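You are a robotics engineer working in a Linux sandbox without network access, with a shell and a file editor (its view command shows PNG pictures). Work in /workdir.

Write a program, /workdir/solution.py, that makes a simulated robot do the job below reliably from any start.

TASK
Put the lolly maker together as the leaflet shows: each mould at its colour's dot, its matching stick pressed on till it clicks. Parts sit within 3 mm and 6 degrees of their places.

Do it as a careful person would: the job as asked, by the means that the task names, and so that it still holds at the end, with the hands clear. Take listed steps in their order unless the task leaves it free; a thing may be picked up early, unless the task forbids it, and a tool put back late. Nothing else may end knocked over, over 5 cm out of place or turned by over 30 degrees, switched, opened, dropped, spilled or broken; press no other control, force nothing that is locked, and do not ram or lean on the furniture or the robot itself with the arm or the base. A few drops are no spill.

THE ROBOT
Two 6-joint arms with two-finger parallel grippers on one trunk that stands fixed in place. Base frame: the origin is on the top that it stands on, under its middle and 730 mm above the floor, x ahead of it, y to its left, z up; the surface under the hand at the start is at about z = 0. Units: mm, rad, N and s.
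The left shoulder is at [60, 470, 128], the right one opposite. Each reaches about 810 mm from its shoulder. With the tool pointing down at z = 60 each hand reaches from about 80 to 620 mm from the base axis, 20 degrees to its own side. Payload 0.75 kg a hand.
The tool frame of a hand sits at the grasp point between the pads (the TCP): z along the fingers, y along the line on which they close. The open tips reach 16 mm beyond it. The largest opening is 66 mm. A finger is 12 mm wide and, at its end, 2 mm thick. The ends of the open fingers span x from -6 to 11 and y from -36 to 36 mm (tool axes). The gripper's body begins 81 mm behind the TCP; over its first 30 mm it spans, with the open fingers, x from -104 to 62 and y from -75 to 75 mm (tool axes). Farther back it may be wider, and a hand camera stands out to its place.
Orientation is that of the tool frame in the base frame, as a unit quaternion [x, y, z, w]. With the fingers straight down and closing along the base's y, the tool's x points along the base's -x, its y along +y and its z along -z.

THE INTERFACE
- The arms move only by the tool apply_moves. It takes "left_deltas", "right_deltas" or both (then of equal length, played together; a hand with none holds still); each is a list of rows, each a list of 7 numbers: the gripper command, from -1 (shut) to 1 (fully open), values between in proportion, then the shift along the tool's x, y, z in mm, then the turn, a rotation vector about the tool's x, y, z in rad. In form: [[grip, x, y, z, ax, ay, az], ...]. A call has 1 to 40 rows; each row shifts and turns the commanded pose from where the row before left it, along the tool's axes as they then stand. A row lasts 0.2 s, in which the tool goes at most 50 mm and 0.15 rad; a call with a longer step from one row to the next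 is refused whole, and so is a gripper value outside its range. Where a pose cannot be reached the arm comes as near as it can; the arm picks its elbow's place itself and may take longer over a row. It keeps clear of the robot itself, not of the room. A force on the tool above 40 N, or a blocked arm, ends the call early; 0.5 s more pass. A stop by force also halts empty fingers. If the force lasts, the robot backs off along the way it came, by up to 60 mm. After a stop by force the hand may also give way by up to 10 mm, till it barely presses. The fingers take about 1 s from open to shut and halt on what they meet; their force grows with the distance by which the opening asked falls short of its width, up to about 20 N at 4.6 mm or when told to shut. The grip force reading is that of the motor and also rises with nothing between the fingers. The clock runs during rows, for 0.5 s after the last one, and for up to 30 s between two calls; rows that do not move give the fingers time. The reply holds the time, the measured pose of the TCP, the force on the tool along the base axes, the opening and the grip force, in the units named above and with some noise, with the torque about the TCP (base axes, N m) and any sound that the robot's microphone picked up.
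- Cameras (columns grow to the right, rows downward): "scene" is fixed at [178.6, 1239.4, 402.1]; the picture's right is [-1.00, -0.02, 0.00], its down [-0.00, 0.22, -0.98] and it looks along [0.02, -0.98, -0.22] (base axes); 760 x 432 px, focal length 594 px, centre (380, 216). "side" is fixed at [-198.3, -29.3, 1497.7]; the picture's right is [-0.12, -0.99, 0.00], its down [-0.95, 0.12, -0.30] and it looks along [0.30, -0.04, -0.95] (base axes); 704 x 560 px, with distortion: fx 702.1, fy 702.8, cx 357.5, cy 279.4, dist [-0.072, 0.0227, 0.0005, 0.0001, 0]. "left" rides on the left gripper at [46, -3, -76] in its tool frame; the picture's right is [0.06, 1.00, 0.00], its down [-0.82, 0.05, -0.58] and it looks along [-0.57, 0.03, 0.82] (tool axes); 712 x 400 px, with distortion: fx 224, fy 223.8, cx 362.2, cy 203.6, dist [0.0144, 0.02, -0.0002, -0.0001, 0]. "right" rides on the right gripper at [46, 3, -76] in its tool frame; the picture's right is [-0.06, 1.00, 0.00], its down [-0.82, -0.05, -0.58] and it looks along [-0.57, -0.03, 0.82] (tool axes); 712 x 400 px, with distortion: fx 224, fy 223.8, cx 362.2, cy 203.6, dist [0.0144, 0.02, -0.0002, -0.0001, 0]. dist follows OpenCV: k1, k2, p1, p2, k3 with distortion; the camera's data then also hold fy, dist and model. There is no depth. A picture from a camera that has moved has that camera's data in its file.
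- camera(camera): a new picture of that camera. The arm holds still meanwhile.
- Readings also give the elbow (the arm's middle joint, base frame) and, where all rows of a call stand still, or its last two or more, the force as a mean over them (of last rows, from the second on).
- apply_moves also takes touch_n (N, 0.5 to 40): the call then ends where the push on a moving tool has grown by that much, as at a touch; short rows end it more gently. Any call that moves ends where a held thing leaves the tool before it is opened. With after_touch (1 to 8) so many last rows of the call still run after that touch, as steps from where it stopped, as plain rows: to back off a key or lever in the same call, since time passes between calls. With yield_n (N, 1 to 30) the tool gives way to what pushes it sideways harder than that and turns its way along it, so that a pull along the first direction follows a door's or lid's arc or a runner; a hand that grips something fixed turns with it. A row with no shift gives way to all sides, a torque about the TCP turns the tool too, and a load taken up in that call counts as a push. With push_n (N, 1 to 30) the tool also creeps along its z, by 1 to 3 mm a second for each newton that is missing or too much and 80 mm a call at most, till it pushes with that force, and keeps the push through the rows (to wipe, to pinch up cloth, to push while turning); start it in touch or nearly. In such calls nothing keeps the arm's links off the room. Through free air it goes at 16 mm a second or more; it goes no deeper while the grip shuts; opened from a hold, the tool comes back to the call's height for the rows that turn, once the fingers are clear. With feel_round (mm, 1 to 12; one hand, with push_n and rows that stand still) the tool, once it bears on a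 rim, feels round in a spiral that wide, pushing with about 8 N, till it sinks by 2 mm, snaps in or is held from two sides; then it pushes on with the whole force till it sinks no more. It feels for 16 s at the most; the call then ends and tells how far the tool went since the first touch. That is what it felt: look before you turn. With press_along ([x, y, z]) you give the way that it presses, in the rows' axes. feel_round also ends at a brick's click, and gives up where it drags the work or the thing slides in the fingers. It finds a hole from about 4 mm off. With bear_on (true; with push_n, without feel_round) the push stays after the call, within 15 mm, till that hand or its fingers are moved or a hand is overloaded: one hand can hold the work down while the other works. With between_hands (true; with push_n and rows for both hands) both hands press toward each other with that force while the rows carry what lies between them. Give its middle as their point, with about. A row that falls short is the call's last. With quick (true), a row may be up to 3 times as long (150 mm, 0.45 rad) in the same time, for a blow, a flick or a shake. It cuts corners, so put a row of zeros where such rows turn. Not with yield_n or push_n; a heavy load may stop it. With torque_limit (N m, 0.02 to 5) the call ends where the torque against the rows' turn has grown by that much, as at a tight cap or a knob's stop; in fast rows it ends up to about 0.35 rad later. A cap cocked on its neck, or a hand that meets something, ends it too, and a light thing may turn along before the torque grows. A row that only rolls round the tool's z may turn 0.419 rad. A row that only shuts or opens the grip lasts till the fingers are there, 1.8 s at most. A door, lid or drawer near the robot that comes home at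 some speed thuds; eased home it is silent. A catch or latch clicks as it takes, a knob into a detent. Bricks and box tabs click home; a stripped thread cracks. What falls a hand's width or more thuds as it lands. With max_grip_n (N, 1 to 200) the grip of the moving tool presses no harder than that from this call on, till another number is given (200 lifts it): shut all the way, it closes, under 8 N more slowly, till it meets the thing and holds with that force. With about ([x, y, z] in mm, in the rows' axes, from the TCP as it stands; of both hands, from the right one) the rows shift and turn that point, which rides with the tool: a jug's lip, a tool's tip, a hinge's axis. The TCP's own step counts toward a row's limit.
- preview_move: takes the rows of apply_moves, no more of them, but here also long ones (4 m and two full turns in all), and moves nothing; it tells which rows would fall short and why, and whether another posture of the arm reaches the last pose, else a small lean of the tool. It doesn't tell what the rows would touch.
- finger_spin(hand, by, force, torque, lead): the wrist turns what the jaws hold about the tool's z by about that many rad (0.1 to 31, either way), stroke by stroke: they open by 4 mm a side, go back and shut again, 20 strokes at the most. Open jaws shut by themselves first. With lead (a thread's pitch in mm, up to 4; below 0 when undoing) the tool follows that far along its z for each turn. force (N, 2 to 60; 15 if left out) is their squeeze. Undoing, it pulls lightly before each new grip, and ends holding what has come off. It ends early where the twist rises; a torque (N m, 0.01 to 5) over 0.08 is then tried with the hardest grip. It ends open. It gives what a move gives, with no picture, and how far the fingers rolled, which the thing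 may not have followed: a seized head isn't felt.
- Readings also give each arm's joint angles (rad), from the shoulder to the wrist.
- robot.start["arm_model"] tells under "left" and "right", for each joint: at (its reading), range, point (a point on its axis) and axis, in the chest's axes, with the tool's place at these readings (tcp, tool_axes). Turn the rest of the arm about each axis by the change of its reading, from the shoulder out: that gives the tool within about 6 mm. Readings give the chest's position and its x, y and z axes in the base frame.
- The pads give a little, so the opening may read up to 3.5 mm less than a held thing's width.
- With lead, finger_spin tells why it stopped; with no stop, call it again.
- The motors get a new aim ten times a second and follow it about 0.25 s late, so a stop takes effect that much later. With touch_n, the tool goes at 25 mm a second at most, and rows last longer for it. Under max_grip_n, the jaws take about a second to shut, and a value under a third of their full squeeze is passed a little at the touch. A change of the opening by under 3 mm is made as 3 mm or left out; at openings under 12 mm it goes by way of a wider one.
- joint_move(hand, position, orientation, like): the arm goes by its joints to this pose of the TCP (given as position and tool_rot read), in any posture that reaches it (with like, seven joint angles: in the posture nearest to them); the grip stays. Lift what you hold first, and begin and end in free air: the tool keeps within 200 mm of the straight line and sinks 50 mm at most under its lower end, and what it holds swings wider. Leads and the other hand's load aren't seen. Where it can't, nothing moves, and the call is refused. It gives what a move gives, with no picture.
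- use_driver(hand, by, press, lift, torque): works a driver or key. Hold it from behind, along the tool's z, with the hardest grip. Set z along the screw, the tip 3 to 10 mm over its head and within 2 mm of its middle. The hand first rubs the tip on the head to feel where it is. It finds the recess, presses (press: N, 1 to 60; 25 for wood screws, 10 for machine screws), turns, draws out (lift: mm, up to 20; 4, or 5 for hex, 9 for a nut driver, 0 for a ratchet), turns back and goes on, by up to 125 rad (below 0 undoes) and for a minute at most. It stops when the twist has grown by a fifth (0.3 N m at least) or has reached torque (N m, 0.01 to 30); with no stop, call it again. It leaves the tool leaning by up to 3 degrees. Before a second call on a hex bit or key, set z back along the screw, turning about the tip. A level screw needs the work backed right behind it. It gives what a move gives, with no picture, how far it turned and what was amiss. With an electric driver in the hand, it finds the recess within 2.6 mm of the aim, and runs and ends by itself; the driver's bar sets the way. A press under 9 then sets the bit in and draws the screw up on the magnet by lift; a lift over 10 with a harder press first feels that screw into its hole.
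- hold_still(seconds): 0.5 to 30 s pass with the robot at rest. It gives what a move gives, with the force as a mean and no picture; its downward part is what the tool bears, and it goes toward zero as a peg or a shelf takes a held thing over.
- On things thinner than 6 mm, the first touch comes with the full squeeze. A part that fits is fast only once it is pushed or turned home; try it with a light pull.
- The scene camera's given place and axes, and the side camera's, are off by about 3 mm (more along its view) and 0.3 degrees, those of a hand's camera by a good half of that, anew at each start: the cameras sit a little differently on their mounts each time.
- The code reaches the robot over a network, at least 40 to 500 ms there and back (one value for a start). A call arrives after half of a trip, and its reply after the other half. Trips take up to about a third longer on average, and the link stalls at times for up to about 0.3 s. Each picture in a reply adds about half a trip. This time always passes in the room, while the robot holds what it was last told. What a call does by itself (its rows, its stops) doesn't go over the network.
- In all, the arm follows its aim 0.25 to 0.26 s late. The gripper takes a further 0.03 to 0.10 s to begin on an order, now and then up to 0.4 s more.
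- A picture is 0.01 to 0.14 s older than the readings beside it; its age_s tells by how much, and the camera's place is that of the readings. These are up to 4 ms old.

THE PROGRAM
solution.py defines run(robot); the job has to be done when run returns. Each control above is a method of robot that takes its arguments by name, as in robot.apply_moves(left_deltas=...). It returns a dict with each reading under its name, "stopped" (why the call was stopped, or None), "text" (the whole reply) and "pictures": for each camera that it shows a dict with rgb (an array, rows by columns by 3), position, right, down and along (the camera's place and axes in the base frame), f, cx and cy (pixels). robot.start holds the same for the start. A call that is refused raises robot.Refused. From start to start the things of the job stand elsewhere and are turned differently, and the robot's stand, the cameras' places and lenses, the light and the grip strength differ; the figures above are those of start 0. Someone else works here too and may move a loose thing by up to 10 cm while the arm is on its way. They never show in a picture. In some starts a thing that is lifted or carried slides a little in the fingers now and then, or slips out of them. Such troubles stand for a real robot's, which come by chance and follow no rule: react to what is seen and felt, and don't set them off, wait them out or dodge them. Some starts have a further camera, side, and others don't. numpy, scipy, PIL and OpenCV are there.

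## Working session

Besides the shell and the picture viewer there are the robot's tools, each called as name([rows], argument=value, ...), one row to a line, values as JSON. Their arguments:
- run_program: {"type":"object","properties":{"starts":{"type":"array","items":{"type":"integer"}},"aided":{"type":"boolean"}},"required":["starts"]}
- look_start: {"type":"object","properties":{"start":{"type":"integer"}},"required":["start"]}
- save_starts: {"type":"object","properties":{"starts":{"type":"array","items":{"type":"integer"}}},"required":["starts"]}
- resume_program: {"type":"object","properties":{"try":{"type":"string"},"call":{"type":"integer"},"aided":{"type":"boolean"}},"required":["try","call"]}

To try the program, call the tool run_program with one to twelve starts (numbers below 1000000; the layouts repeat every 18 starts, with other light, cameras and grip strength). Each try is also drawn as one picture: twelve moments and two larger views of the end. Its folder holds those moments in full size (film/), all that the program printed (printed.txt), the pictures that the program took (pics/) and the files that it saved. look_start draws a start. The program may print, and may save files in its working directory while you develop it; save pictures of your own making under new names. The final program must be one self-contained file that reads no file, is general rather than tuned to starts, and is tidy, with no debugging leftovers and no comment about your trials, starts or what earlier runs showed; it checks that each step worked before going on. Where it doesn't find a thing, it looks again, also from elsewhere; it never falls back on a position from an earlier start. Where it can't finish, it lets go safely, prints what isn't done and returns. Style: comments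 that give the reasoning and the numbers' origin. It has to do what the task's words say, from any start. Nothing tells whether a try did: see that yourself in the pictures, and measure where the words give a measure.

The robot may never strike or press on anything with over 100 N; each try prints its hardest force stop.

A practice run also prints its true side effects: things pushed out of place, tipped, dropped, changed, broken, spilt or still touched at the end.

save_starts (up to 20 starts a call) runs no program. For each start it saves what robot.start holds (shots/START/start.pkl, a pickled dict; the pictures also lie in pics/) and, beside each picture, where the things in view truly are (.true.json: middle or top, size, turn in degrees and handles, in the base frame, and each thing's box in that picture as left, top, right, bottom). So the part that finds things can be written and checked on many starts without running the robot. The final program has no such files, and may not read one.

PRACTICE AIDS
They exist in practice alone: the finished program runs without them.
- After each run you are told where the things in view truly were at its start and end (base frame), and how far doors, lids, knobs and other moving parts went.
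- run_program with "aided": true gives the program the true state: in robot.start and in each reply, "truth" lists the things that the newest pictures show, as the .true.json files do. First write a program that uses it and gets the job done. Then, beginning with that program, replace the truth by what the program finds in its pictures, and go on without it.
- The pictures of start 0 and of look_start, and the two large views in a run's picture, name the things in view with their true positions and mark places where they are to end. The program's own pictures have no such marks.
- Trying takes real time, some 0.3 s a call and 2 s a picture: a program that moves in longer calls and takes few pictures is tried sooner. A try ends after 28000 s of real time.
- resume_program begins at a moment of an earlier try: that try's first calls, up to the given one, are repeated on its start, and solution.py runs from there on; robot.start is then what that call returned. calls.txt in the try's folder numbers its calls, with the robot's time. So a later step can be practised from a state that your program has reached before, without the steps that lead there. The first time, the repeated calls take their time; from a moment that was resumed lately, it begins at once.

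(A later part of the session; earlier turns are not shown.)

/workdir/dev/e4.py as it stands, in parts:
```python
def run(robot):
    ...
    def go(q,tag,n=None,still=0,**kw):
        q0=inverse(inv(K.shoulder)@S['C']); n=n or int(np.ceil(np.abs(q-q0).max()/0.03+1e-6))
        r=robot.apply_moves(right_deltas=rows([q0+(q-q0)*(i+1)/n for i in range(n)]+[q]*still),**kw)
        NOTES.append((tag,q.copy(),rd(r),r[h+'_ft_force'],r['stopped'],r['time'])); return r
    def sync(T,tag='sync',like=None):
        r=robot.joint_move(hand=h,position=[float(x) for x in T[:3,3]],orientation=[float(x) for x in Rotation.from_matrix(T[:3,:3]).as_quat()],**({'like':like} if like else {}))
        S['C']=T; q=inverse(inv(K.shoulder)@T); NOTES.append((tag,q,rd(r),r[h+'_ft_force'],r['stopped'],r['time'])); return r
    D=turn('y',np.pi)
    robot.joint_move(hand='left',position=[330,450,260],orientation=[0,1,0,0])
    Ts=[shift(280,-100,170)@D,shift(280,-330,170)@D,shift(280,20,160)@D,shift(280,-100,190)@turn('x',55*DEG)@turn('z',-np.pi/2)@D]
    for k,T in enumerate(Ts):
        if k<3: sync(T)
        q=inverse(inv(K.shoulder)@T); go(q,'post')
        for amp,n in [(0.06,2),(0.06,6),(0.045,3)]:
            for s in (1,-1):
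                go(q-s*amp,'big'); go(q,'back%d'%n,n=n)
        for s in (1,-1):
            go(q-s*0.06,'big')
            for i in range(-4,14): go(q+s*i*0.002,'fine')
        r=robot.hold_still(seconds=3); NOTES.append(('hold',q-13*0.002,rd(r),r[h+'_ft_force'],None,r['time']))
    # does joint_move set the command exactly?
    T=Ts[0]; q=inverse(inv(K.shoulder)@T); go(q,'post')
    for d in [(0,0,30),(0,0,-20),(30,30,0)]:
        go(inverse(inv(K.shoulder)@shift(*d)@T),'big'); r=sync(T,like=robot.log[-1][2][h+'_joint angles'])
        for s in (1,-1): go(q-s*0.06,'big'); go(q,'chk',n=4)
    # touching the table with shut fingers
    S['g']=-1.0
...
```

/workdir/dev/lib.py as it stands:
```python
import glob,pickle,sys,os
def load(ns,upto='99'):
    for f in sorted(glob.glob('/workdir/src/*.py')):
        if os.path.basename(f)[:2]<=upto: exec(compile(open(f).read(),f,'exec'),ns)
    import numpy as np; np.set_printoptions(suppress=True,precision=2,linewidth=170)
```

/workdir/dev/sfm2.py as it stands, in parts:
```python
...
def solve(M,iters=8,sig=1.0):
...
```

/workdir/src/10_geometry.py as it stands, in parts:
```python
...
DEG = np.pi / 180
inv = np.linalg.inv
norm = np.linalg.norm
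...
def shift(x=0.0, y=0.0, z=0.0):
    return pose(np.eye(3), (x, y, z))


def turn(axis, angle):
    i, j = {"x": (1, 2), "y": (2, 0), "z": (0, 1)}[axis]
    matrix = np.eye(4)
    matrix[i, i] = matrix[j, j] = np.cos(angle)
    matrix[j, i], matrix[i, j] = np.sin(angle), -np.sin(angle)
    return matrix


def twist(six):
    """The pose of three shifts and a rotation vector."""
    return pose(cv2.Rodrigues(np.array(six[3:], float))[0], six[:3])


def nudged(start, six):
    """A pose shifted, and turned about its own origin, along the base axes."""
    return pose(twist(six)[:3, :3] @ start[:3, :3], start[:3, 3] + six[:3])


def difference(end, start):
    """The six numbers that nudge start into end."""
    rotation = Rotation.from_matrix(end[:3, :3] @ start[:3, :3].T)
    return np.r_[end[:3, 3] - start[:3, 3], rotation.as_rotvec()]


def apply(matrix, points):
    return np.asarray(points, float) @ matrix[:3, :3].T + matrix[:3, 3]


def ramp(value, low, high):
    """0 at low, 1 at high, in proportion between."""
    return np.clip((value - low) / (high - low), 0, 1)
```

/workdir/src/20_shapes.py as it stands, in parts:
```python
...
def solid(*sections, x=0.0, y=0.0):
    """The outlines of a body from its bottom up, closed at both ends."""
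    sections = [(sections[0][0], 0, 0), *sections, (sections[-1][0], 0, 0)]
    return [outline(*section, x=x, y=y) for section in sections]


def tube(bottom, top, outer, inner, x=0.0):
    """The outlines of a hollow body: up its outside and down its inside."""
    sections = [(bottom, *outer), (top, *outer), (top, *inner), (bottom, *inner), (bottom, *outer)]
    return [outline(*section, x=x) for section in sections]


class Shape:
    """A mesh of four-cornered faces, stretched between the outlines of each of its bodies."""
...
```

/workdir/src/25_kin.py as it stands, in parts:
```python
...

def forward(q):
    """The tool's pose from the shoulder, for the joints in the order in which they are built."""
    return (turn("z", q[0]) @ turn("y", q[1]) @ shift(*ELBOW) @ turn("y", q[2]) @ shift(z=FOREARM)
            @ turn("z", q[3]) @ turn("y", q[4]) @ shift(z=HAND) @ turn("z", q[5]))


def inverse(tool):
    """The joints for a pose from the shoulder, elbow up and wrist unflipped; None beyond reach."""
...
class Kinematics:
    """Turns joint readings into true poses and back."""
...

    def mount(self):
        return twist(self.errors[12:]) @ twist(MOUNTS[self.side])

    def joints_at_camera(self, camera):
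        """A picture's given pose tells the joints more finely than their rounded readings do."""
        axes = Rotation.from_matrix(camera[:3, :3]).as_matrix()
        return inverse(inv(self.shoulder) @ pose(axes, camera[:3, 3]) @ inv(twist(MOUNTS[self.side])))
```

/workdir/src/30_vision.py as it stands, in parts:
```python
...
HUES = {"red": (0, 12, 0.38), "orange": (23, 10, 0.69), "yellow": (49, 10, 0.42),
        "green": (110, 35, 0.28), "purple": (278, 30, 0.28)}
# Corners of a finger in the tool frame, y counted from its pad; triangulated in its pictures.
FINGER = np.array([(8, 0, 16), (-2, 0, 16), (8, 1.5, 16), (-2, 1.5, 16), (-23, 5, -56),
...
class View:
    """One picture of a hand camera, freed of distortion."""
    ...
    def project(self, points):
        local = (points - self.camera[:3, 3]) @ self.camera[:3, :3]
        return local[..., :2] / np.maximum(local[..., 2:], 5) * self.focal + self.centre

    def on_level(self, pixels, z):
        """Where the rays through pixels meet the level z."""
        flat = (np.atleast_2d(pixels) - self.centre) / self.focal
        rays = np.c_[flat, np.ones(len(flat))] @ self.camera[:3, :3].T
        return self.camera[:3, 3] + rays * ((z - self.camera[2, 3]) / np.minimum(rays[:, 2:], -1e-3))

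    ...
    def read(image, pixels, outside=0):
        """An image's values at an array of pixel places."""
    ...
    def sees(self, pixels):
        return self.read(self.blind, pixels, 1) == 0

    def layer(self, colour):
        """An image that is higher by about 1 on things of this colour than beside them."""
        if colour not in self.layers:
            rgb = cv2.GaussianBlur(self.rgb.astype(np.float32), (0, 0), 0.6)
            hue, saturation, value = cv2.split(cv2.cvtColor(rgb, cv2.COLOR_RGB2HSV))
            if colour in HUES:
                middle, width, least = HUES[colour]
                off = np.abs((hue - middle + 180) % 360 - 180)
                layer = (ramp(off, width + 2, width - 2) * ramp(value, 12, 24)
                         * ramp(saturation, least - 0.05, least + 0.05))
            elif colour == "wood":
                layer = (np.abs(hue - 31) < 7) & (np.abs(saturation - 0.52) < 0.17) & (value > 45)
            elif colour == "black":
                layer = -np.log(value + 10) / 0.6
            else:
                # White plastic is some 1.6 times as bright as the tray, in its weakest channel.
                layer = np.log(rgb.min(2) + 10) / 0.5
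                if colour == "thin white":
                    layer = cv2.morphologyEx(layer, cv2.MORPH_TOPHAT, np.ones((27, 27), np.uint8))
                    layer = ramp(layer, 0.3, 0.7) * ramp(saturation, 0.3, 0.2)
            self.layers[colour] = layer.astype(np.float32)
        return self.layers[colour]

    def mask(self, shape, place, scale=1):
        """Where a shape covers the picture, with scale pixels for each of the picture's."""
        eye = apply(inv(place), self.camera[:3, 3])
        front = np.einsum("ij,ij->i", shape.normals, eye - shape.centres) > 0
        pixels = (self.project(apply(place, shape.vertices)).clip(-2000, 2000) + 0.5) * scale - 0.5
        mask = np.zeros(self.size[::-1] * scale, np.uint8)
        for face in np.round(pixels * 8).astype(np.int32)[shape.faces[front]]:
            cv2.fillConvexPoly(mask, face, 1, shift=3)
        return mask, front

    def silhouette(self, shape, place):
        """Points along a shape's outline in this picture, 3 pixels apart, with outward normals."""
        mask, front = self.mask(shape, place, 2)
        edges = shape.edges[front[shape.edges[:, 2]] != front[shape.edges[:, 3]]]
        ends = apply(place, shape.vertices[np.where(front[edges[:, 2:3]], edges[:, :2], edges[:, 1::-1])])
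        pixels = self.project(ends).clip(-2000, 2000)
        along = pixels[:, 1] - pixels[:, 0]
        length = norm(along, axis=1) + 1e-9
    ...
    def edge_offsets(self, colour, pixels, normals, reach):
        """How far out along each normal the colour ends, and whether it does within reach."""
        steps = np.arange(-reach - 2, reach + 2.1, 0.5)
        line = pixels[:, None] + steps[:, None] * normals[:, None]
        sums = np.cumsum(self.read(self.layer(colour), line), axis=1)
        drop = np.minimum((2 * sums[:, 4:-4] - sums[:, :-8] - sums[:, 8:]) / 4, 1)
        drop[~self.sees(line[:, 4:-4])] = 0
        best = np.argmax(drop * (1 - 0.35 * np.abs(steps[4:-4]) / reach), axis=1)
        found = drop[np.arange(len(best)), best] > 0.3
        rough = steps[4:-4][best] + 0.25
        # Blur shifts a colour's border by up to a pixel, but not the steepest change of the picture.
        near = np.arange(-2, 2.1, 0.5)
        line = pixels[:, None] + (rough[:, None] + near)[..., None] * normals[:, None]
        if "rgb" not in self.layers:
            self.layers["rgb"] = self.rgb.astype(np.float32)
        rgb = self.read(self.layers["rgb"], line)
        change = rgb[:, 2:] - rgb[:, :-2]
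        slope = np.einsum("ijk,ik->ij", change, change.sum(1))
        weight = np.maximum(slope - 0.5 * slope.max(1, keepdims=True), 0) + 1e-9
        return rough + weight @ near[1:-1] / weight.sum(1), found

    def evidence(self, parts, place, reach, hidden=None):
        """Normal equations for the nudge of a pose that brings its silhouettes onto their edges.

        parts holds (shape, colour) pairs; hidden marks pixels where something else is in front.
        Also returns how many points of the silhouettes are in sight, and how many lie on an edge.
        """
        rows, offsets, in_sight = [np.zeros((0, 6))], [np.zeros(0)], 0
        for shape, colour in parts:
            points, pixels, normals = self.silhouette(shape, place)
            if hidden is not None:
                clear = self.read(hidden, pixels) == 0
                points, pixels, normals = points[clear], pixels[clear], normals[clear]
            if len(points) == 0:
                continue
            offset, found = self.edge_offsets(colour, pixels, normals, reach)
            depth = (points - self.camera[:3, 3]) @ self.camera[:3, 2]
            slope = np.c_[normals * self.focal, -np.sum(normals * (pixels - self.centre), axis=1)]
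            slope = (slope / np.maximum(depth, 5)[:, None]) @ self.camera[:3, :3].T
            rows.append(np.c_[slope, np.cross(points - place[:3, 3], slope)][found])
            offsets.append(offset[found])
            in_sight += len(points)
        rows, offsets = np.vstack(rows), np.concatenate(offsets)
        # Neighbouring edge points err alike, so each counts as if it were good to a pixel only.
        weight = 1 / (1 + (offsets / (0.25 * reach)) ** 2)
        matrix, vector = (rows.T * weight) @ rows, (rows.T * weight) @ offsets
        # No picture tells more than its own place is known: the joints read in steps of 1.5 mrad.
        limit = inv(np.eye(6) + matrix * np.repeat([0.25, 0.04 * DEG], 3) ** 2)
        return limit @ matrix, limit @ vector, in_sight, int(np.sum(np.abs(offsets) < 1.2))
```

```bash
cd /workdir; python3 - <<'E'
import sys; sys.path.insert(0,'dev')
import lib,pickle; lib.load(globals(),'30')
np.set_printoptions(suppress=True,precision=1,linewidth=170)
N=pickle.load(open('runs/006_start0/notes.pkl','rb'));C=pickle.load(open('runs/006_start0/calls.pkl','rb'))[2:]
K=Kinematics(pickle.load(open('runs/006_start0/calls.pkl','rb'))[0][2],'right'); pq=None
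for i,(n,c) in enumerate(zip(N,C)):
    q=np.array(c[2]['right_joint angles'])[[0,1,3,4,5,6]]
    if n[0] in('fine','hold') and (i<56 or 120<i<145): print('%-6s'%n[0],np.round((q-n[1])*1000),np.round((q-pq)*1000),c[2]['right_position']-(K.shoulder@forward(n[1]))[:3,3])
    pq=q
E
```

```text
fine   [-1.  6. -7. -4. -2. -0.] [49. 16. 29. 42. 46. 47.] [ 2.4  1.2 -0.3]
fine   [-2.  4. -2. -1. -4. -2.] [1. 0. 7. 5. 0. 0.] [ 2.1  0.7 -0.7]
fine   [-2.  7. -2. -1.  4. -2.] [ 2.  5.  2.  2. 10.  2.] [ 1.2 -0.6 -2.3]
fine   [-1.  5.  1. -3.  1. -1.] [ 3.  0.  5.  0. -1.  3.] [ 1.1 -0.5 -2.6]
fine   [ 1.  5.  1. -5. -3.  1.] [ 4.  2.  2.  0. -2.  4.] [ 1.2  0.1 -2.2]
fine   [-1.  4. -1. -2. -2. -1.] [0. 1. 0. 5. 3. 0.] [ 1.7  0.6 -1.5]
fine   [-3.  4. -0. -1. -4. -3.] [0. 2. 3. 3. 0. 0.] [ 2.  -0.  -1.6]
fine   [-3.  2.  5. -3. -6. -3.] [2. 0. 7. 0. 0. 2.] [ 1.7 -0.6 -1.8]
fine   [-4.  5.  3.  1. -4. -4.] [1. 5. 0. 6. 4. 1.] [ 1.3  0.1 -3.2]
fine   [-0.  5.  1. -1. -6. -0.] [6. 2. 0. 0. 0. 6.] [ 1.   0.9 -2.1]
fine   [-1.  3.  3.  2. -8. -2.] [1. 0. 4. 5. 0. 0.] [ 0.8  1.  -1.9]
fine   [ 1.  6.  1. -2. -5. -1.] [ 4.  5.  0. -2.  5.  3.] [ 0.8  1.  -2.4]
fine   [-1.  4.  2.  1. -7. -3.] [0. 0. 3. 5. 0. 0.] [ 0.7  0.7 -2.5]
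fine   [-0.  2.  4. -1. -4. -0.] [3. 0. 4. 0. 5. 5.] [-0.  -0.2 -1.9]
fine   [-2.  2.  5.  1. -6. -2.] [0. 2. 3. 4. 0. 0.] [ 0.3 -0.2 -2.5]
fine   [-0.  4.  3.  1. -6. -2.] [4. 4. 0. 2. 2. 2.] [ 0.9  0.3 -2.6]
fine   [-0.  3.  7. -1. -8. -2.] [2. 1. 6. 0. 0. 2.] [ 0.4  0.1 -3.4]
fine   [-1.  3.  5. -3. -8. -2.] [1. 2. 0. 0. 2. 2.] [ 1.2  0.3 -2.7]
fine   [ 3. 40. 17.  4.  5.  3.] [-49. -21. -25. -46. -47. -46.] [ -3.4  -2.2 -21.5]
fine   [ 2. 39. 16.  4.  5.  2.] [-3. -3. -3. -2. -2. -3.] [ -2.4  -2.3 -20.8]
fine   [ 2. 39. 16.  5.  2.  4.] [-2. -2. -2. -1. -5.  0.] [ -2.9  -1.4 -21.6]
fine   [ 1. 39. 18.  7. -3.  2.] [-3. -2.  0.  0. -7. -4.] [ -2.   -1.3 -22.3]
fine   [ 3. 41. 17.  3. -1.  4.] [ 0.  0. -3. -6.  0.  0.] [ -2.2  -1.  -22.5]
fine   [ 3. 43. 15.  0.  1.  6.] [-2.  0. -4. -5.  0.  0.] [ -2.3  -1.1 -23.2]
fine   [ 3. 42. 17.  2. -1.  7.] [-2. -3.  0.  0. -4. -1.] [ -2.9  -1.1 -23.3]
fine   [ 2. 44. 16.  4. -1. -3.] [ -3.   0.  -3.   0.  -2. -12.] [ -2.1  -1.3 -23.5]
fine   [-0. 42. 16.  6. -0. -3.] [-4. -4. -2.  0. -1. -2.] [ -2.5  -1.1 -23.4]
fine   [ 2. 39. 18.  3. -4. -1.] [ 0. -5.  0. -5. -6.  0.] [ -2.2  -0.6 -22.1]
fine   [ 4. 41. 16.  5. -2.  1.] [ 0.  0. -4.  0.  0.  0.] [ -3.1  -0.2 -22.8]
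fine   [ 3. 40. 15.  4. -1. -1.] [-3. -3. -3. -3. -1. -4.] [ -2.1  -0.1 -22. ]
fine   [ 3. 38. 17.  2. -1. -0.] [-2. -4.  0. -4. -2. -1.] [ -2.3  -0.7 -21.8]
fine   [ 3. 40. 14.  2.  3. -0.] [-2.  0. -5. -2.  2. -2.] [ -2.   -0.2 -21.4]
fine   [ 2. 40. 14.  3.  1. -2.] [-3. -2. -2. -1. -4. -4.] [ -1.6  -0.6 -21.6]
fine   [-0. 42. 11.  5.  3. -3.] [-4.  0. -5.  0.  0. -3.] [ -1.    0.  -21.6]
fine   [ 2. 44.  7.  3.  5. -1.] [ 0.  0. -6. -4.  0.  0.] [ -1.3   0.2 -21.1]
fine   [ 1. 43.  9.  3. -0. -1.] [-3. -3.  0. -2. -7. -2.] [ -0.6   0.6 -22. ]
hold   [ 1. 43.  9.  3. -0. -1.] [0. 0. 0. 0. 0. 0.] [ -0.5   0.6 -22. ]
fine   [ -3. -18.  40.  -1. -23.  -5.] [47.  0. 52. 47. 35. 49.] [ 1.  -2.8 -2.6]
fine   [ -2. -17.  50.  -3. -24.  -3.] [ 3.  3. 12.  0.  1.  4.] [-0.4 -3.7 -5.6]
fine   [ -2. -12.  46.  -3. -17.  -5.] [ 2.  7. -2.  2.  9.  0.] [-0.1 -4.9 -7.8]
fine   [ -2. -12.  44.  -5. -19.  -4.] [2. 2. 0. 0. 0. 3.] [ 0.2 -4.  -6.8]
fine   [ -2.  -4.  28.  -2. -10.  -4.] [  2.  10. -14.   5.  11.   2.] [ 0.4 -2.7 -6.6]
fine   [-3. -0. 26. -2. -9. -6.] [1. 6. 0. 2. 3. 0.] [ 1.  -3.1 -7.5]
fine   [-3.  1. 23. -4. -4. -5.] [ 2.  3. -1.  0.  7.  3.] [ 0.8 -3.5 -7.2]
fine   [-3. -1. 21. -6. -6. -5.] [2. 0. 0. 0. 0. 2.] [ 1.7 -3.  -5.5]
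fine   [-3.  1. 19. -6. -6. -3.] [2. 4. 0. 2. 2. 4.] [ 1.7 -2.9 -5.4]
fine   [-2. -0. 17. -7. -8. -4.] [3. 1. 0. 1. 0. 1.] [ 1.9 -2.2 -4.7]
fine   [-4. -0. 15.  0. -8. -6.] [0. 2. 0. 9. 2. 0.] [ 1.5 -1.4 -3.8]
fine   [-6. -0. 13. -2. -9. -6.] [0. 2. 0. 0. 1. 2.] [ 2.9 -1.3 -3.1]
fine   [ -4.  -2.  23.  -4. -12.  -4.] [ 4.  0. 12.  0. -1.  4.] [ 2.2 -2.  -5.4]
fine   [-3.  1. 21. -4. -6. -3.] [3. 5. 0. 2. 8. 3.] [ 0.8 -3.  -6.6]
fine   [-5.  6. 14.  1. -1. -5.] [ 0.  7. -5.  7.  7.  0.] [ 1.2 -2.7 -6.7]
fine   [-5.  4. 13. -1. -8. -5.] [ 2.  0.  1.  0. -5.  2.] [ 2.  -1.5 -6.2]
fine   [ -4.   2.  24.   0. -12.  -5.] [ 3.  0. 13.  3. -2.  2.] [ 1.3 -2.5 -8.1]
fine   [-6.  4. 18.  0. -3. -6.] [ 0.  4. -4.  2. 11.  1.] [ 1.6 -3.1 -7.4]
fine   [ 2. 63. -9.  2. 17.  2.] [-49.   1. -56. -48. -33. -45.] [ -1.4  -0.5 -31. ]
fine   [  2.  64. -14.  -1.  13.   2.] [-2. -1. -7. -5. -6. -2.] [ -0.8   0.8 -29.6]
fine   [  2.  66. -12.   1.  15.   2.] [-2.  0.  0.  0.  0. -2.] [ -1.8   0.8 -31.6]
fine   [  3.  61. -10.   0.  12.   1.] [-1. -7.  0. -3. -5. -3.] [ -1.3   0.8 -29.6]
fine   [ 1. 49.  4.  2. -2.  1.] [ -4. -14.  12.   0. -16.  -2.] [ -0.6   1.  -27.5]
```

```bash
cd /workdir; python3 - <<'E'
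s=open('dev/e4.py').read()
s=s.replace("for k,T in enumerate(Ts):\n        if k<3: sync(T)","for k,T in enumerate(Ts[3:]):\n        sync(Ts[0])")
s=s.replace("np.abs(q-q0).max()/0.03+1e-6))","min(38,np.abs(q-q0).max()/0.03+1e-6)))")
s=s.replace("for i in range(-4,14)","for i in range(-4,4)")
open('dev/e4.py','w').write(s)
E
cat src/10*.py src/25*.py dev/e4.py dev/rec.py > solution.py
```

```text
(no output)
```

run_program(starts=[0], aided=true)

```text
start 0: the program ran to its end; ended at 132 s after 92 calls; force stops 1, the hardest at 48 N; side effects: none; picture: runs/007_start0/film.png
truly, at the start (base frame, mm): lolly maker base middle [280.0, -100.0, 32.0], turned -90.0 degrees; lolly frame middle [408.0, 254.0, 21.0], turned -89.0 degrees; red lolly mould middle [318.0, 241.0, 46.0], turned -90.0 degrees; orange lolly mould middle [224.0, 384.0, 46.0], turned -171.0 degrees; yellow lolly mould middle [243.0, 122.0, 46.0], turned 89.0 degrees; green lolly mould middle [302.0, 307.0, 46.0], turned -89.0 degrees; purple lolly mould middle [215.0, 261.0, 46.0], turned 34.0 degrees; red lolly stick middle [203.0, -434.0, 25.0], turned 104.0 degrees; orange lolly stick middle [247.0, -600.0, 20.0], turned -134.0 degrees; yellow lolly stick middle [403.0, -400.0, 25.0], turned -121.0 degrees; green lolly stick middle [212.0, -344.0, 25.0], turned 99.0 degrees; purple lolly stick middle [360.0, -477.0, 68.0], turned -89.0 degrees; lolly maker parts tray middle [328.0, 252.0, 5.0], turned -89.0 degrees; lolly maker leaflet middle [608.0, -100.0, 133.0], turned -91.0 degrees; lolly maker fittings tray middle [315.0, -427.0, 36.0], turned -89.0 degrees
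truly, at the end (base frame, mm): lolly maker base middle [280.0, -100.0, 32.0], turned -90.0 degrees; lolly frame middle [408.0, 254.0, 21.0], turned -89.0 degrees; red lolly mould middle [318.0, 241.0, 46.0], turned -90.0 degrees; orange lolly mould middle [224.0, 384.0, 46.0], turned -171.0 degrees; yellow lolly mould middle [243.0, 122.0, 46.0], turned 89.0 degrees; green lolly mould middle [302.0, 307.0, 46.0], turned -89.0 degrees; purple lolly mould middle [215.0, 261.0, 46.0], turned 34.0 degrees; red lolly stick middle [203.0, -434.0, 25.0], turned 104.0 degrees; orange lolly stick middle [247.0, -600.0, 20.0], turned -134.0 degrees; yellow lolly stick middle [403.0, -400.0, 25.0], turned -121.0 degrees; green lolly stick middle [212.0, -344.0, 25.0], turned 99.0 degrees; purple lolly stick middle [360.0, -477.0, 68.0], turned -89.0 degrees; lolly maker parts tray middle [328.0, 252.0, 5.0], turned -89.0 degrees; lolly maker fittings tray middle [315.0, -427.0, 36.0], turned -89.0 degrees; lolly maker leaflet middle [608.0, -100.0, 133.0], turned -91.0 degrees
time: 113.5
left_position: [333.9, 448.9, 253.4]
left_tool_rot: [0.0, 1.0, 0.0, -0.011]
left_ft_force: [2.6, 0.5, 2.5]
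left_wrist_torque: [0.0, 0.28, 0.01]
left_opening: 66.0
left_grasp_force: 0.1
left_joint angles: [0.075, -0.262, 0.0, 1.768, 0.002, 1.66, 0.075]
left_elbow: [40.0, 472.1, 432.9]
right_position: [151.3, -127.7, 16.1]
right_tool_rot: [0.0, 1.0, 0.006, 0.002]
right_ft_force: [-0.5, -3.1, -2.1]
right_wrist_torque: [0.23, -0.17, 0.04]
right_opening: 0.0
right_grasp_force: 0.0
right_j
[150.7, -129.0, 16.2] [-1.3, -3.6, -0.6]
5 None [151.0, -127.2, 16.2] [0.1, 1.1, 11.0] [-0.78, -3.03, 9.82] 118.3
time: 118.3
left_position: [333.9, 448.9, 253.4]
left_tool_rot: [0.0, 1.0, 0.0, -0.011]
left_ft_force: [3.0, -0.3, 3.5]
left_mean force: [2.81, 0.09, 
  after [151.0, -127.1, 16.2] [0.2, 1.0, 11.5]
15 None [151.0, -126.9, 16.1] [-0.3, -0.6, 19.1] [-0.28, -1.36, 20.22] 123.0
time: 123.0
left_position: [333.9, 448.9, 253.4]
left_tool_rot: [0.0, 1.0, 0.0, -0.011]
left_ft_force: [2.2, 0.0, 2.7]
left_mean force: [2.89, 0.08, 2
  after [151.0, -126.9, 16.2] [0.1, -1.3, 18.9]
25 None [151.0, -126.5, 16.1] [-1.5, -6.6, 29.8] [-1.43, -5.63, 30.08] 127.8
time: 127.8
left_position: [333.9, 448.9, 253.4]
left_tool_rot: [0.0, 1.0, 0.0, -0.011]
left_ft_force: [3.0, 0.2, 2.1]
left_mean force: [2.98, 0.17, 2
  after [151.3, -125.7, 16.5] [-1.7, -6.6, 28.0]
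  up [148.9, -130.6, 72.1] [0.4, -0.1, -8.7]
calls 93 cpu 1
```

```bash
cd /workdir; python3 - <<'E'
import sys; sys.path.insert(0,'dev')
import lib,pickle; lib.load(globals(),'30')
np.set_printoptions(suppress=True,precision=1,linewidth=170)
N=pickle.load(open('runs/007_start0/notes.pkl','rb'));C0=pickle.load(open('runs/007_start0/calls.pkl','rb'));C=C0[2:]
K=Kinematics(C0[0][2],'right'); pq=None
for i,(n,c) in enumerate(zip(N,C)):
    q=np.array(c[2]['right_joint angles'])[[0,1,3,4,5,6]]
    if n[0] not in('big','fine'): print('%-6s'%n[0],np.round((q-n[1])*1000),(K.shoulder@forward(n[1]))[:3,3],c[2]['right_position']-(K.shoulder@forward(n[1]))[:3,3],n[3],n[4],n[5])
    if n[0]=='post': print(n[1].round(2).tolist())
for c in C0[-10:]: print(c[2]['stopped'],c[2]['right_position'],[l for l in c[2]['text'].split('\n') if not l.startswith(('left','right_','chest','time'))])
E
```

```text
sync   [-3.  1. -1. -2.  4. -4.] [ 280. -100.  170.] [ 1.2 -1.1 -0.1] [2.2, 2.1, 5.7] None 2.8
post   [ 2. 32. -1. -8.  5. -4.] [ 280. -100.  190.] [ -0.6   1.4 -14.2] [11.5, 9.8, -0.4] None 11.1
[0.75, -0.1, 2.11, 1.13, 0.72, 1.58]
back2  [ -4.  11. -12.  -1.  -5.  -7.] [ 280. -100.  190.] [ 4.6  1.6 -0.5] [1.4, 1.1, 5.6] None 13.5
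back2  [ 5. 38.  9. -3.  3.  7.] [ 280. -100.  190.] [ -3.6   0.9 -19.3] [1.1, 0.9, -8.2] None 15.9
back6  [-5.  4. -1.  1. -4. -9.] [ 280. -100.  190.] [ 2.8 -0.4 -0.7] [1.1, 0.1, 5.4] None 19.1
back6  [ 0. 34. 14. -1.  5.  3.] [ 280. -100.  190.] [ -2.3  -1.3 -19.7] [0.5, 0.1, -9.0] None 22.2
back3  [-4. -4.  0. -6. -2. -7.] [ 280. -100.  190.] [ 1.3 -1.4  1. ] [0.4, 0.5, 5.1] None 24.6
back3  [ 5. 34. 13.  2.  3. -0.] [ 280. -100.  190.] [ -4.    0.6 -18.5] [0.7, 2.2, -8.1] None 27.0
hold   [22. 57. 32. 25. 21. 12.] [ 297.9 -105.1  208.4] [-15.6   4.8 -32.9] [4.0, 3.1, -5.6] None 48.1
post   [-1.  1. 15.  2. -3.  8.] [ 280. -100.  170.] [-1.  -2.5 -4.4] [-8.6, -14.6, -5.8] None 56.4
[1.03, 0.25, 1.43, -0.0, 1.46, 1.03]
sync   [1. 1. 1. 0. 2. 6.] [ 280. -100.  170.] [-0.8 -0.2 -0.8] [1.0, 2.9, 6.1] None 58.9
chk    [ 1. -1.  4. -5. -8. -3.] [ 280. -100.  170.] [ 1.3  0.4 -0.4] [1.3, 1.5, 4.4] None 61.6
chk    [ 1. 41. 17.  5.  2.  3.] [ 280. -100.  170.] [ -2.6  -2.1 -22.4] [1.1, 0.9, -7.8] None 64.3
sync   [ 1. 41. 13.  2. -3.  1.] [ 280. -100.  170.] [ -1.   -1.  -21.7] [-0.2, 0.0, -7.8] None 66.5
chk    [-4.  3. -4.  0. -3. -9.] [ 280. -100.  170.] [3.2 0.2 0.2] [1.0, 1.4, 4.2] None 69.5
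chk    [ 3. 46. 15.  2. -1.  6.] [ 280. -100.  170.] [ -1.7  -0.9 -24.2] [1.5, 2.2, -7.0] None 72.2
sync   [-1. 43. -4.  0.  4.  3.] [ 280. -100.  170.] [  1.9   1.7 -16.9] [11.1, 16.7, 2.2] None 75.6
chk    [-3. -1. -3. -2. -0. -4.] [ 280. -100.  170.] [ 2.  -0.1  1.3] [1.4, 0.3, 4.2] None 78.4
chk    [ 3. 39. 20.  2. -0.  1.] [ 280. -100.  170.] [ -2.9  -2.  -22.9] [0.4, 1.0, -7.0] None 81.3
sync   [-5. 36. -6.  0.  6. -6.] [ 150. -130.  150.] [  1.7   0.5 -10.8] [4.3, 15.0, 1.9] None 82.6
dn     [-3.  2. -4.  0.  5. -5.] [ 150. -130.  100.] [1.  0.3 0.2] [0.1, 2.8, 6.1] None 84.5
dn     [-3.  3. -3.  0.  4. -5.] [ 150. -130.   45.] [ 1.  -0.   0.1] [0.0, 2.5, 5.4] None 86.3
step   [-3.  1. -4.  0.  7. -5.] [ 150. -130.   42.] [ 0.9 -0.   1. ] [0.5, 1.7, 7.1] None 87.2
step   [-3.  5. -4.  0.  1. -5.] [ 150. -130.   39.] [ 0.8  0.5 -0.5] [0.2, 2.6, 6.3] None 88.1
step   [-3.  6. -5.  0.  2. -5.] [ 150. -130.   36.] [ 1.   0.8 -0.8] [1.0, 1.8, 6.4] None 89.0
step   [-1.  5. -4.  0.  3. -3.] [ 150. -130.   33.] [ 1.   0.3 -0.6] [0.8, 1.9, 6.6] None 89.9
step   [-1.  3.  0.  0.  0. -3.] [ 150. -130.   30.] [ 0.3 -0.7 -0.8] [1.1, 2.3, 6.1] None 90.7
step   [-1. -1. -1.  0.  5. -3.] [ 150. -130.   27.] [ 0.3 -0.7  0.1] [1.0, 2.7, 5.8] None 91.6
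step   [-1. -2. -0.  0.  6. -3.] [ 150. -130.   24.] [ 0.4 -0.6  0.6] [1.4, 2.8, 6.5] None 92.5
step   [-1. -1. -1.  0.  5. -3.] [ 150. -130.   21.] [ 0.2 -0.7  0.7] [1.3, 1.8, 6.4] None 93.4
step   [-0.  3. -2.  0.  2. -1.] [ 150. -130.   18.] [-0.2  0.3 -0.4] [0.8, 1.7, 5.3] None 94.2
step   [-0. -1. -3.  0.  8. -1.] [ 150. -130.   15.] [-0.3  0.3  1.3] [1.9, 5.9, 14.9] None 95.1
step   [-0. -8. -6.  0. 16. -1.] [ 150. -130.   12.] [-0.3  0.3  4.3] [1.0, 1.0, 22.8] None 96.0
step   [ -0. -15.  -7.   0.  23.  -1.] [ 150. -130.    9.] [-0.3  0.3  7.3] [1.5, -1.5, 27.7] None 96.8
step   [ -0. -23.  -8.   0.  30.  -1.] [ 150. -130.    6.] [-0.3  0.2 10.2] [-1.4, -3.9, 34.7] None 97.7
step   [ -0. -34.  -8.  -2.  39.   2.] [ 150. -130.    3.] [-0.1 -0.9 13.2] [-0.9, 0.2, 0.9] stopped in row 1 (right hand): the force on the tool passed its limit at 48 N (the readings are from after the stop); the commanded pose is now the measured one 98.8
step   [ -0. -41. -10.  -2.  37.   2.] [ 150. -130.   -0.] [ 0.4  1.2 16.3] [0.7, -0.1, 3.5] None 99.8
step   [ -0. -48. -13.  -2.  44.  -0.] [ 150. -130.   -3.] [ 0.3  1.5 19.3] [-0.9, -2.8, 10.6] None 100.7
up     [ -0. -41. -10.   0.  35.  -1.] [ 150. -130.   -0.] [ 0.4  1.5 16.3] [0.1, -0.4, 5.3] None 101.5
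up     [ -0. -27.  -5.   0.  32.  -1.] [ 150. -130.    6.] [-0.2 -1.4 10.1] [0.1, -2.6, -2.6] None 102.4
up     [ -0. -14.  -5.   0.  34.  -1.] [ 150. -130.   12.] [-0.9 -3.4  5.1] [-0.6, -3.9, -7.4] None 103.3
up     [-0. -4. -6.  0. 34. -1.] [ 150. -130.   18.] [-0.8 -3.8  2.7] [-0.6, -0.8, -9.8] None 104.2
up     [-0. -5. -6.  0. 36. -1.] [ 150. -130.   24.] [-0.8 -4.1  3.3] [-0.3, -1.1, -9.9] None 105.1
up     [-0. -6. -3.  0. 31. -1.] [ 150. -130.   30.] [-1.2 -4.7  2.6] [-0.9, -0.4, -9.8] None 106.0
up     [-1. -4. -5.  0. 33. -1.] [ 150. -130.   36.] [-0.7 -4.3  3. ] [-0.3, -0.4, -8.7] None 106.9
up     [-1. -1. -7.  0. 34. -1.] [ 150. -130.   42.] [-0.4 -3.7  2.7] [0.6, 0.1, -8.9] None 107.7
up     [-1. -3. -9.  0. 37. -1.] [ 150. -130.   70.] [-0.5 -3.4  3.4] [0.2, 0.4, -9.6] None 109.2
dn     [ -1. -42. -19.   0.  43.  -1.] [ 150. -130.   45.] [ 1.1  1.4 19.8] [0.9, 1.8, 6.4] None 110.5
touch  [ -1. -47. -19.   0.  56.  -1.] [ 150. -130.   -5.] [ 1.3  2.3 21.1] [-0.5, -3.1, -2.1] stopped in row 10 (right hand): the force on the tool changed by as much as was asked; the commanded pose now lies on the row's line, as far along as the tool got 113.5
sync   [ 131.  170.  342.    0. -514.  131.] [ 200. -130.  170.] [ -49.3    1.  -153.8] [0.1, 2.4, -7.6] None 131.5
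stopped in row 10 (right hand): the force on the tool changed by as much as was asked; the commanded pose now lies on the row's line, as far along as the tool got [151.3, -127.7, 16.1] ["right joints allow a turn about the tool's z of: [1.745, -4.363]", 'stops so far: 1, the hardest at 48 N', "stopped in row 10 (right hand): the force on the tool changed by as much as was asked; the commanded pose now lies on the row's line, as far along as the tool got"]
None [150.7, -129.0, 16.2] ["right joints allow a turn about the tool's z of: [1.745, -4.363]", 'stops so far: 1, the hardest at 48 N']
None [151.0, -127.2, 16.2] ["right joints allow a turn about the tool's z of: [1.745, -4.363]", 'stops so far: 1, the hardest at 48 N']
None [151.0, -127.1, 16.2] ["right joints allow a turn about the tool's z of: [1.745, -4.363]", 'stops so far: 1, the hardest at 48 N']
None [151.0, -126.9, 16.1] ["right joints allow a turn about the tool's z of: [1.745, -4.363]", 'stops so far: 1, the hardest at 48 N']
None [151.0, -126.9, 16.2] ["right joints allow a turn about the tool's z of: [1.745, -4.363]", 'stops so far: 1, the hardest at 48 N']
None [151.0, -126.5, 16.1] ["right joints allow a turn about the tool's z of: [1.745, -4.363]", 'stops so far: 1, the hardest at 48 N']
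None [151.3, -125.7, 16.5] ["right joints allow a turn about the tool's z of: [1.745, -4.363]", 'stops so far: 1, the hardest at 48 N']
None [148.9, -130.6, 72.1] ["right joints allow a turn about the tool's z of: [1.745, -4.363]", 'stops so far: 1, the hardest at 48 N']
None [197.8, -131.2, 152.4] ['stops so far: 1, the hardest at 48 N']
```

```bash
cd /workdir
cat >> src/20_shapes.py <<'E'

PITCH, POST, PLATE_TOP, DOT_SIDE = 44.0, 121.0, 16.0, -39.0
POST_SHOULDER, POST_TOP, MOULD_HEIGHT, TUBE_TOP = 32.0, 64.0, 82.0, 71.0

# A mould's origin is the middle of its bottom, a stick's that of its cap's underside. Both are
# thin along x. A stick is a blade, a plug with a lead-in, a cap and a handle.
MOULD = Shape(solid(*[(z, half, half + 8) for z, half in
                      ((0, 9.2), (10, 11.2), (25, 12.3), (45, 13.45), (MOULD_HEIGHT, 13.45))]))
STICK = Shape(solid((-60, 2, 6.5, 1.5), (-7, 2, 6.5, 1.5)),
              solid((-7.2, 8.3, 16.3), (-5.2, 9.9, 17.9), (0, 9.9, 17.9)),
              solid((0, 16.4, 24.4), (3.8, 16.4, 24.4)),
              solid((3.8, 6, 12), (37, 6, 12), (40, 3.7, 9.7)))
# The frame and the base are long along x. The frame is five rings between two rails, on two sleeves.
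FRAME = Shape(*[tube(23.4, 32, (22, 30), (14.3, 22.3), x=PITCH * k) for k in range(-2, 3)],
              *[solid((24, 100, 2, 0.3), (32, 100, 2, 0.3), y=y) for y in (-27.2, 27.2)],
              *[tube(0, 32, (12, 12), (5.5, 5.5), x=x) for x in (-POST, POST)])
BASE = Shape(solid((0, 137, 50, 12), (PLATE_TOP, 137, 50, 12)),
             *[solid((PLATE_TOP, 10, 10), (POST_SHOULDER, 10, 10), (POST_SHOULDER + 0.1, 5, 5),
                     (POST_TOP, 5, 5), x=x) for x in (-POST, POST)])
# The plate's sides mirror the table, so only its top and the dots on it are looked for.
PLATE = Shape(solid((PLATE_TOP - 0.1, 137, 50, 12), (PLATE_TOP, 137, 50, 12)))
DOT_PLACES = np.array([(PITCH * k, DOT_SIDE, PLATE_TOP) for k in range(-2, 3)])
DOTS = [Shape(solid((z - 0.1, 7.4, 7.4), (z, 7.4, 7.4), x=x, y=y)) for x, y, z in DOT_PLACES]
# The fittings tray's holders are 15 x 23 mm across and are taken as round.
HOLDER = Shape(solid((0, 11, 11), (TUBE_TOP, 11, 11)))

E
python3 - <<'E'
import sys,time; sys.path.insert(0,'/workdir/dev')
t=time.time()
import lib; lib.load(globals(),'30')
print(time.time()-t,[len(s.points) for s in (MOULD,STICK,FRAME,BASE,HOLDER)],[len(s.faces) for s in (MOULD,STICK,FRAME,BASE,HOLDER)])
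E
cat dev/e2.py
```

```text
0.6703672409057617 [1356, 989, 4526, 6988, 858] [144, 336, 816, 312, 72]
def run(robot):
    R=Arm(robot,'right'); L=Arm(robot,'left')
    LOG.append(dict(tag='start',reply=robot.start))
    rng=np.random.default_rng(1)
    T={t['name']:np.array(t['centre']) for t in robot.start['truth']}
    L.go([330,400,250],ori())
    def tour(A,n,targets):
        k=0
        while k<n:
            tg=targets[k*len(targets)//n].copy(); tg[2]=10
            Rt=ori(rng.uniform(-130,130),rng.uniform(-35,15),rng.uniform(-25,25))
            if k%3==0: Rt=ori(rng.uniform(-130,130),0,0)
            d=Rt@np.array([-np.sin(0.25),0,np.cos(0.25)])
            cam=tg-d*rng.uniform(230,330)+rng.normal(0,25,3)
            p=cam-Rt@np.array([47,0,-76])
            if p[2]<150 or p[0]>410 or p[0]<190 or not pathok(A.h,A.p,A.R,p,Rt): continue
            A.go(p,Rt,still=2); A.look('cal'); k+=1
    b=T['lolly maker base']
    tour(R,42,[b,b,b,b,T['lolly maker fittings tray'],T['lolly maker fittings tray']])
    R.go(R.p+[0,0,40]); R.go([330,-420,280],ori())
    tour(L,42,[T['lolly maker parts tray'],T['lolly maker parts tray'],b+[0,100,0],b+[0,100,0],b+[0,100,0],b+[0,100,0]])
    save()
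```

```bash
cd /workdir; python3 - <<'E'
s=open('src/25_kin.py').read()
s=s.replace('''    def mount(self):''','''    def solve(self, tool):
        """The readings at which the tool truly has this pose; None if the arm shouldn't go there."""
        q = inverse(inv(self.shoulder @ twist(self.errors[6:12])) @ tool)
        if q is not None:
            q = q - self.errors[:6]
            if np.all((LOWEST < q) & (q < HIGHEST)):
                return q
        return None

    def mount(self):''')
s=s.replace('''

def forward(q):''','''# The joints' ranges, narrowed so that the elbow never straightens and the wrist never flips: any
# straight way between two such postures can then be followed.
LOWEST = np.array([-2.0, -1.6, 0.55, -2.3, 0.3, -2.9])
HIGHEST = np.array([2.0, 1.15, 2.9, 2.3, 2.1, 2.9])


def forward(q):''')
s=s.replace('''    def joints_at_camera(self, camera):''','''    def viewpoints(self, point, distance):
        """Postures from which the camera sees a point well, each with the way from it to the camera."""
        # 12 degrees off the fingers' direction lies in the part of the picture that they leave free.
        aimed = inv(shift(*self.mount()[:3, 3]) @ turn("y", -12 * DEG) @ shift(z=distance))
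        leans = [(0, 0), *itertools.product((22 * DEG, 44 * DEG), np.arange(8) * 45 * DEG)]
        for (lean, heading), spin in itertools.product(leans, np.arange(8) * 45 * DEG):
            sight = shift(*point) @ turn("z", heading) @ turn("y", lean) @ turn("z", spin) @ DOWN
            q = self.solve(sight @ aimed)
            if q is not None:
                yield q, -sight[:3, 2]

    def joints_at_camera(self, camera):''')
open('src/25_kin.py','w').write(s)
s=open('src/10_geometry.py').read()
s=s.rstrip('\n')+'''


DOWN, HALF_TURN = turn("y", np.pi), turn("z", np.pi)

'''
open('src/10_geometry.py','w').write(s)

s=open('src/30_vision.py').read()
a=s.index('    def layer(self, colour):'); b=s.index('    def mask(self')
s=s[:a]+'''    def layer(self, colour):
        """An image that is higher by about UNIT on things of this colour than beside them."""
        if colour not in self.layers:
            rgb = cv2.GaussianBlur(self.rgb.astype(np.float32), (0, 0), 0.6)
            hue, saturation, value = cv2.split(cv2.cvtColor(rgb, cv2.COLOR_RGB2HSV))
            if colour in HUES:
                middle, width, least = HUES[colour]
                off = np.abs((hue - middle + 180) % 360 - 180)
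                layer = (ramp(off, width + 2, width - 2) * ramp(value, 12, 24)
                         * ramp(saturation, least - 0.05, least + 0.05))
            elif colour == "wood":
                layer = (np.abs(hue - 31) < 7) & (np.abs(saturation - 0.52) < 0.17) & (value > 45)
            else:
                # White plastic is some 1.6 times as bright as the tray, in its weakest channel.
                layer = 2 * np.log(rgb.min(2) / 10 + 1)
                if colour == "thin white":
                    layer = cv2.morphologyEx(layer, cv2.MORPH_TOPHAT, np.ones((27, 27), np.uint8))
                    layer = ramp(layer, 0.3, 0.7) * ramp(saturation, 0.3, 0.2)
            self.layers[colour] = np.round(layer * UNIT).astype(np.uint8)
        return self.layers[colour]

    def shows(self, colour, points):
        """How much of a colour the picture has at points in the room, and which of them it sees."""
        pixels = self.project(points)
        return self.read(self.layer(colour), pixels) / UNIT, self.sees(pixels)

    def patches(self, colour, level, taken=0):
        """Each patch of a colour: its middle, its area in mm2 if it lay on that level, and its mask."""
        layer = self.layer(colour)
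        solid_part = (layer > UNIT / 2) & (self.blind | taken == 0)
        count, labels, stats, _ = cv2.connectedComponentsWithStats(solid_part.astype(np.uint8))
        for label in np.flatnonzero(stats[1:count, cv2.CC_STAT_AREA] > 15) + 1:
            mask = cv2.dilate((labels == label).astype(np.uint8), np.ones((3, 3), np.uint8))
            moments = cv2.moments(layer * mask)
            middle = np.array([moments["m10"], moments["m01"]]) / moments["m00"]
            corner, *sides = self.on_level(middle + [(0, 0), (1, 0), (0, 1)], level)
            yield middle, moments["m00"] / UNIT * norm(np.cross(*(sides - corner))), mask

    def depths(self, points):
        """An image of how near a cloud of points comes, with the gaps between the points closed."""
        column, row = np.round(self.project(points)).astype(int).T
        depth = (points - self.camera[:3, 3]) @ self.camera[:3, 2]
        inside = (depth > 20) & (column >= 0) & (column < self.size[0]) & (row >= 0) & (row < self.size[1])
        image = np.full(self.size[::-1], 5000, np.float32)
        np.minimum.at(image, (row[inside], column[inside]), depth[inside].astype(np.float32))
        return cv2.erode(image, np.ones((7, 7), np.uint8))

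'''+s[b:]
s=s.replace("np.cumsum(self.read(self.layer(colour), line), axis=1)","np.cumsum(self.read(self.layer(colour), line) / UNIT, axis=1)")
s=s.replace('''        if "rgb" not in self.layers:
            self.layers["rgb"] = self.rgb.astype(np.float32)
        rgb = self.read(self.layers["rgb"], line)
''','''        rgb = self.read(self.rgb, line).astype(float)
''')
s=s.replace("reach, hidden=None):","reach, screen):").replace("hidden marks pixels where something else is in front.","screen holds the depths of what else may be in front.")
s=s.replace('''            if hidden is not None:
                clear = self.read(hidden, pixels) == 0
                points, pixels, normals = points[clear], pixels[clear], normals[clear]
            if len(points) == 0:
                continue
            offset, found = self.edge_offsets(colour, pixels, normals, reach)
            depth = (points - self.camera[:3, 3]) @ self.camera[:3, 2]
''','''            depth = (points - self.camera[:3, 3]) @ self.camera[:3, 2]
            clear = self.read(screen, pixels) > depth - 6
            points, pixels, normals, depth = points[clear], pixels[clear], normals[clear], depth[clear]
            if len(points) == 0:
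                continue
            offset, found = self.edge_offsets(colour, pixels, normals, reach)
''')
s=s.replace("# Corners of a finger","# Layers of a picture are kept as bytes, with this value for 1.\nUNIT = 36\n# Corners of a finger")
open('src/30_vision.py','w').write(s)
E
cat > src/40_arm.py <<'E'
# ------------------------------------------------------------------------------------------------
# Moving an arm.
# ------------------------------------------------------------------------------------------------

WIDE_OPEN = 66.0
# Friction leaves each joint short of its command. Reading less command, measured at mid reach:
# first after the reading has grown, then after it has fallen. Each arm goes on learning its own.
LAG = np.array([[-2, 3, 0, -3, -5, -3], [3, 36, 12, 4, 4, 3]]) / 1000
# Joints slip in steps of some 3 mrad, so errors under these aren't worth turning round for.
SLACK = np.array([1.2, 6, 2, 2, 2, 3]) / 1000


class Setback(Exception):
    """A step didn't go as meant; it can be begun again from a new look."""


class Arm(Kinematics):
    def __init__(self, robot, side):
        super().__init__(robot.start, side)
        self.robot, self.asked_opening = robot, WIDE_OPEN
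        self.lag, self.falling = LAG.copy(), np.zeros(6, int)
        self.sign = 1 if side == "left" else -1
        self.take_in(robot.start)
        self.command, self.command_known = self.joints, False

    def take_in(self, reply):
        self.reply = reply
        # The left arm's waist and its two rolling joints count the other way round.
        signs = [-self.sign, 1, 1, -self.sign, 1, -self.sign]
        self.joints = np.delete(reply[f"{self.side}_joint angles"], 2) * signs
        self.opening = reply[f"{self.side}_opening"]
        self.force = np.array(reply[f"{self.side}_ft_force"])

    def pose(self):
        return self.tool(self.joints)

    def look(self):
        return View(self, self.robot.camera(camera=self.side)["pictures"][self.side], self.opening)

    def play(self, commands, **options):
        """Sends the command through a list of postures, one row for each."""
        rows = []
        for command in commands:
            step = difference(inv(forward(self.command)) @ forward(command), np.eye(4))
            rows.append([2 * self.asked_opening / WIDE_OPEN - 1, *step.tolist()])
            self.command = command
        for first in range(0, len(rows), 40):
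            self.take_in(self.robot.apply_moves(**{f"{self.side}_deltas": rows[first:first + 40]}, **options))
            if self.reply["stopped"]:
                # After a stop the robot commands about the pose that it measures.
                self.command, self.command_known = self.joints, False
                raise Setback(self.reply["stopped"])

    def renew_command(self):
        """Rows are relative to the command; a joint move, made in free air, sets that exactly."""
        if not self.command_known:
            self.command = self.joints - self.lag[0]
            tool = self.shoulder @ forward(self.command)
            self.take_in(self.robot.joint_move(hand=self.side, position=tool[:3, 3].tolist(),
                                               orientation=Rotation.from_matrix(tool[:3, :3]).as_quat().tolist(),
                                               like=self.reply[f"{self.side}_joint angles"]))
            self.command_known = True

    def move(self, postures, pace, touching=False):
        """Goes through postures at pace mm a row, leading each joint by its lag."""
        aims, at = [self.command], self.joints
        for q in postures:
            falling = (q < at).astype(int)
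            moving = np.abs(q - at) > np.where(falling == self.falling, 0.001, SLACK)
            turning = moving & (falling != self.falling)
            self.falling = np.where(moving, falling, self.falling)
            lag = self.lag[self.falling, range(6)]
            if turning.any() and np.abs(q - at).max() > 0.01:
                # Taking up the slack first makes all joints set off together.
                aims.append(np.where(turning, at - lag, aims[-1]))
            aims.append(np.where(moving, q - lag, aims[-1]))
            at = np.where(moving, q, at)
        commands = []
        for start, end in zip(aims, aims[1:]):
            commands += between(start, end, pace)
        self.play(commands)
        if not touching:
            self.lag[self.falling, range(6)] += 0.6 * moving * np.clip(self.joints - at, -0.012, 0.012)
            self.lag = np.clip(self.lag, LAG - LAG_RANGE, LAG + LAG_RANGE)

    def line(self, target, pace=12, touching=False):
        """Takes the tool straight to a pose."""
        start = self.pose()
        gap = difference(target, start)
        count = int(max(norm(gap[:3]) / 20, norm(gap[3:]) / 0.1)) + 1
        postures = [self.solve(nudged(start, gap * (k + 1) / count)) for k in range(count)]
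        if postures[-1] is None:
            raise Setback("the pose is out of reach")
        self.move([q for q in postures if q is not None], pace, touching)

    def settle(self, target, points=((0, 0, 12),), tolerance=0.7):
        """Goes to a pose, and corrects till points of the tool frame stand over their places."""
        for _ in range(8):
            self.line(target)
            error = apply(self.pose(), points) - apply(target, points)
            if norm(error[:, :2], axis=1).max() < tolerance and np.abs(error[:, 2]).max() < 3:
                break

    def set_fingers(self, opening, **options):
        self.asked_opening = opening
        self.play([self.command] * 3, **options)


def between(start, end, pace):
    """Evenly spaced postures up to end, within pace mm and well within a row's 0.15 rad."""
    tools = np.array([forward(q) for q in np.linspace(start, end, 9)])
    length = norm(np.diff(tools[:, :3, 3], axis=0), axis=1).max()
    angle = max(norm(difference(b, a)[3:]) for a, b in zip(tools, tools[1:]))
    count = int(8 * max(length / pace, angle / 0.12)) + 1
    return list(np.linspace(start, end, count + 1)[1:])


E
python3 - <<'E'
s=open('/workdir/src/40_arm.py').read()
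s=s.replace("# Joints slip in steps","LAG_RANGE = np.array([8, 18, 14, 8, 10, 8]) / 1000\n# Joints slip in steps")
open('/workdir/src/40_arm.py','w').write(s)
E
```

```text
(no output)
```

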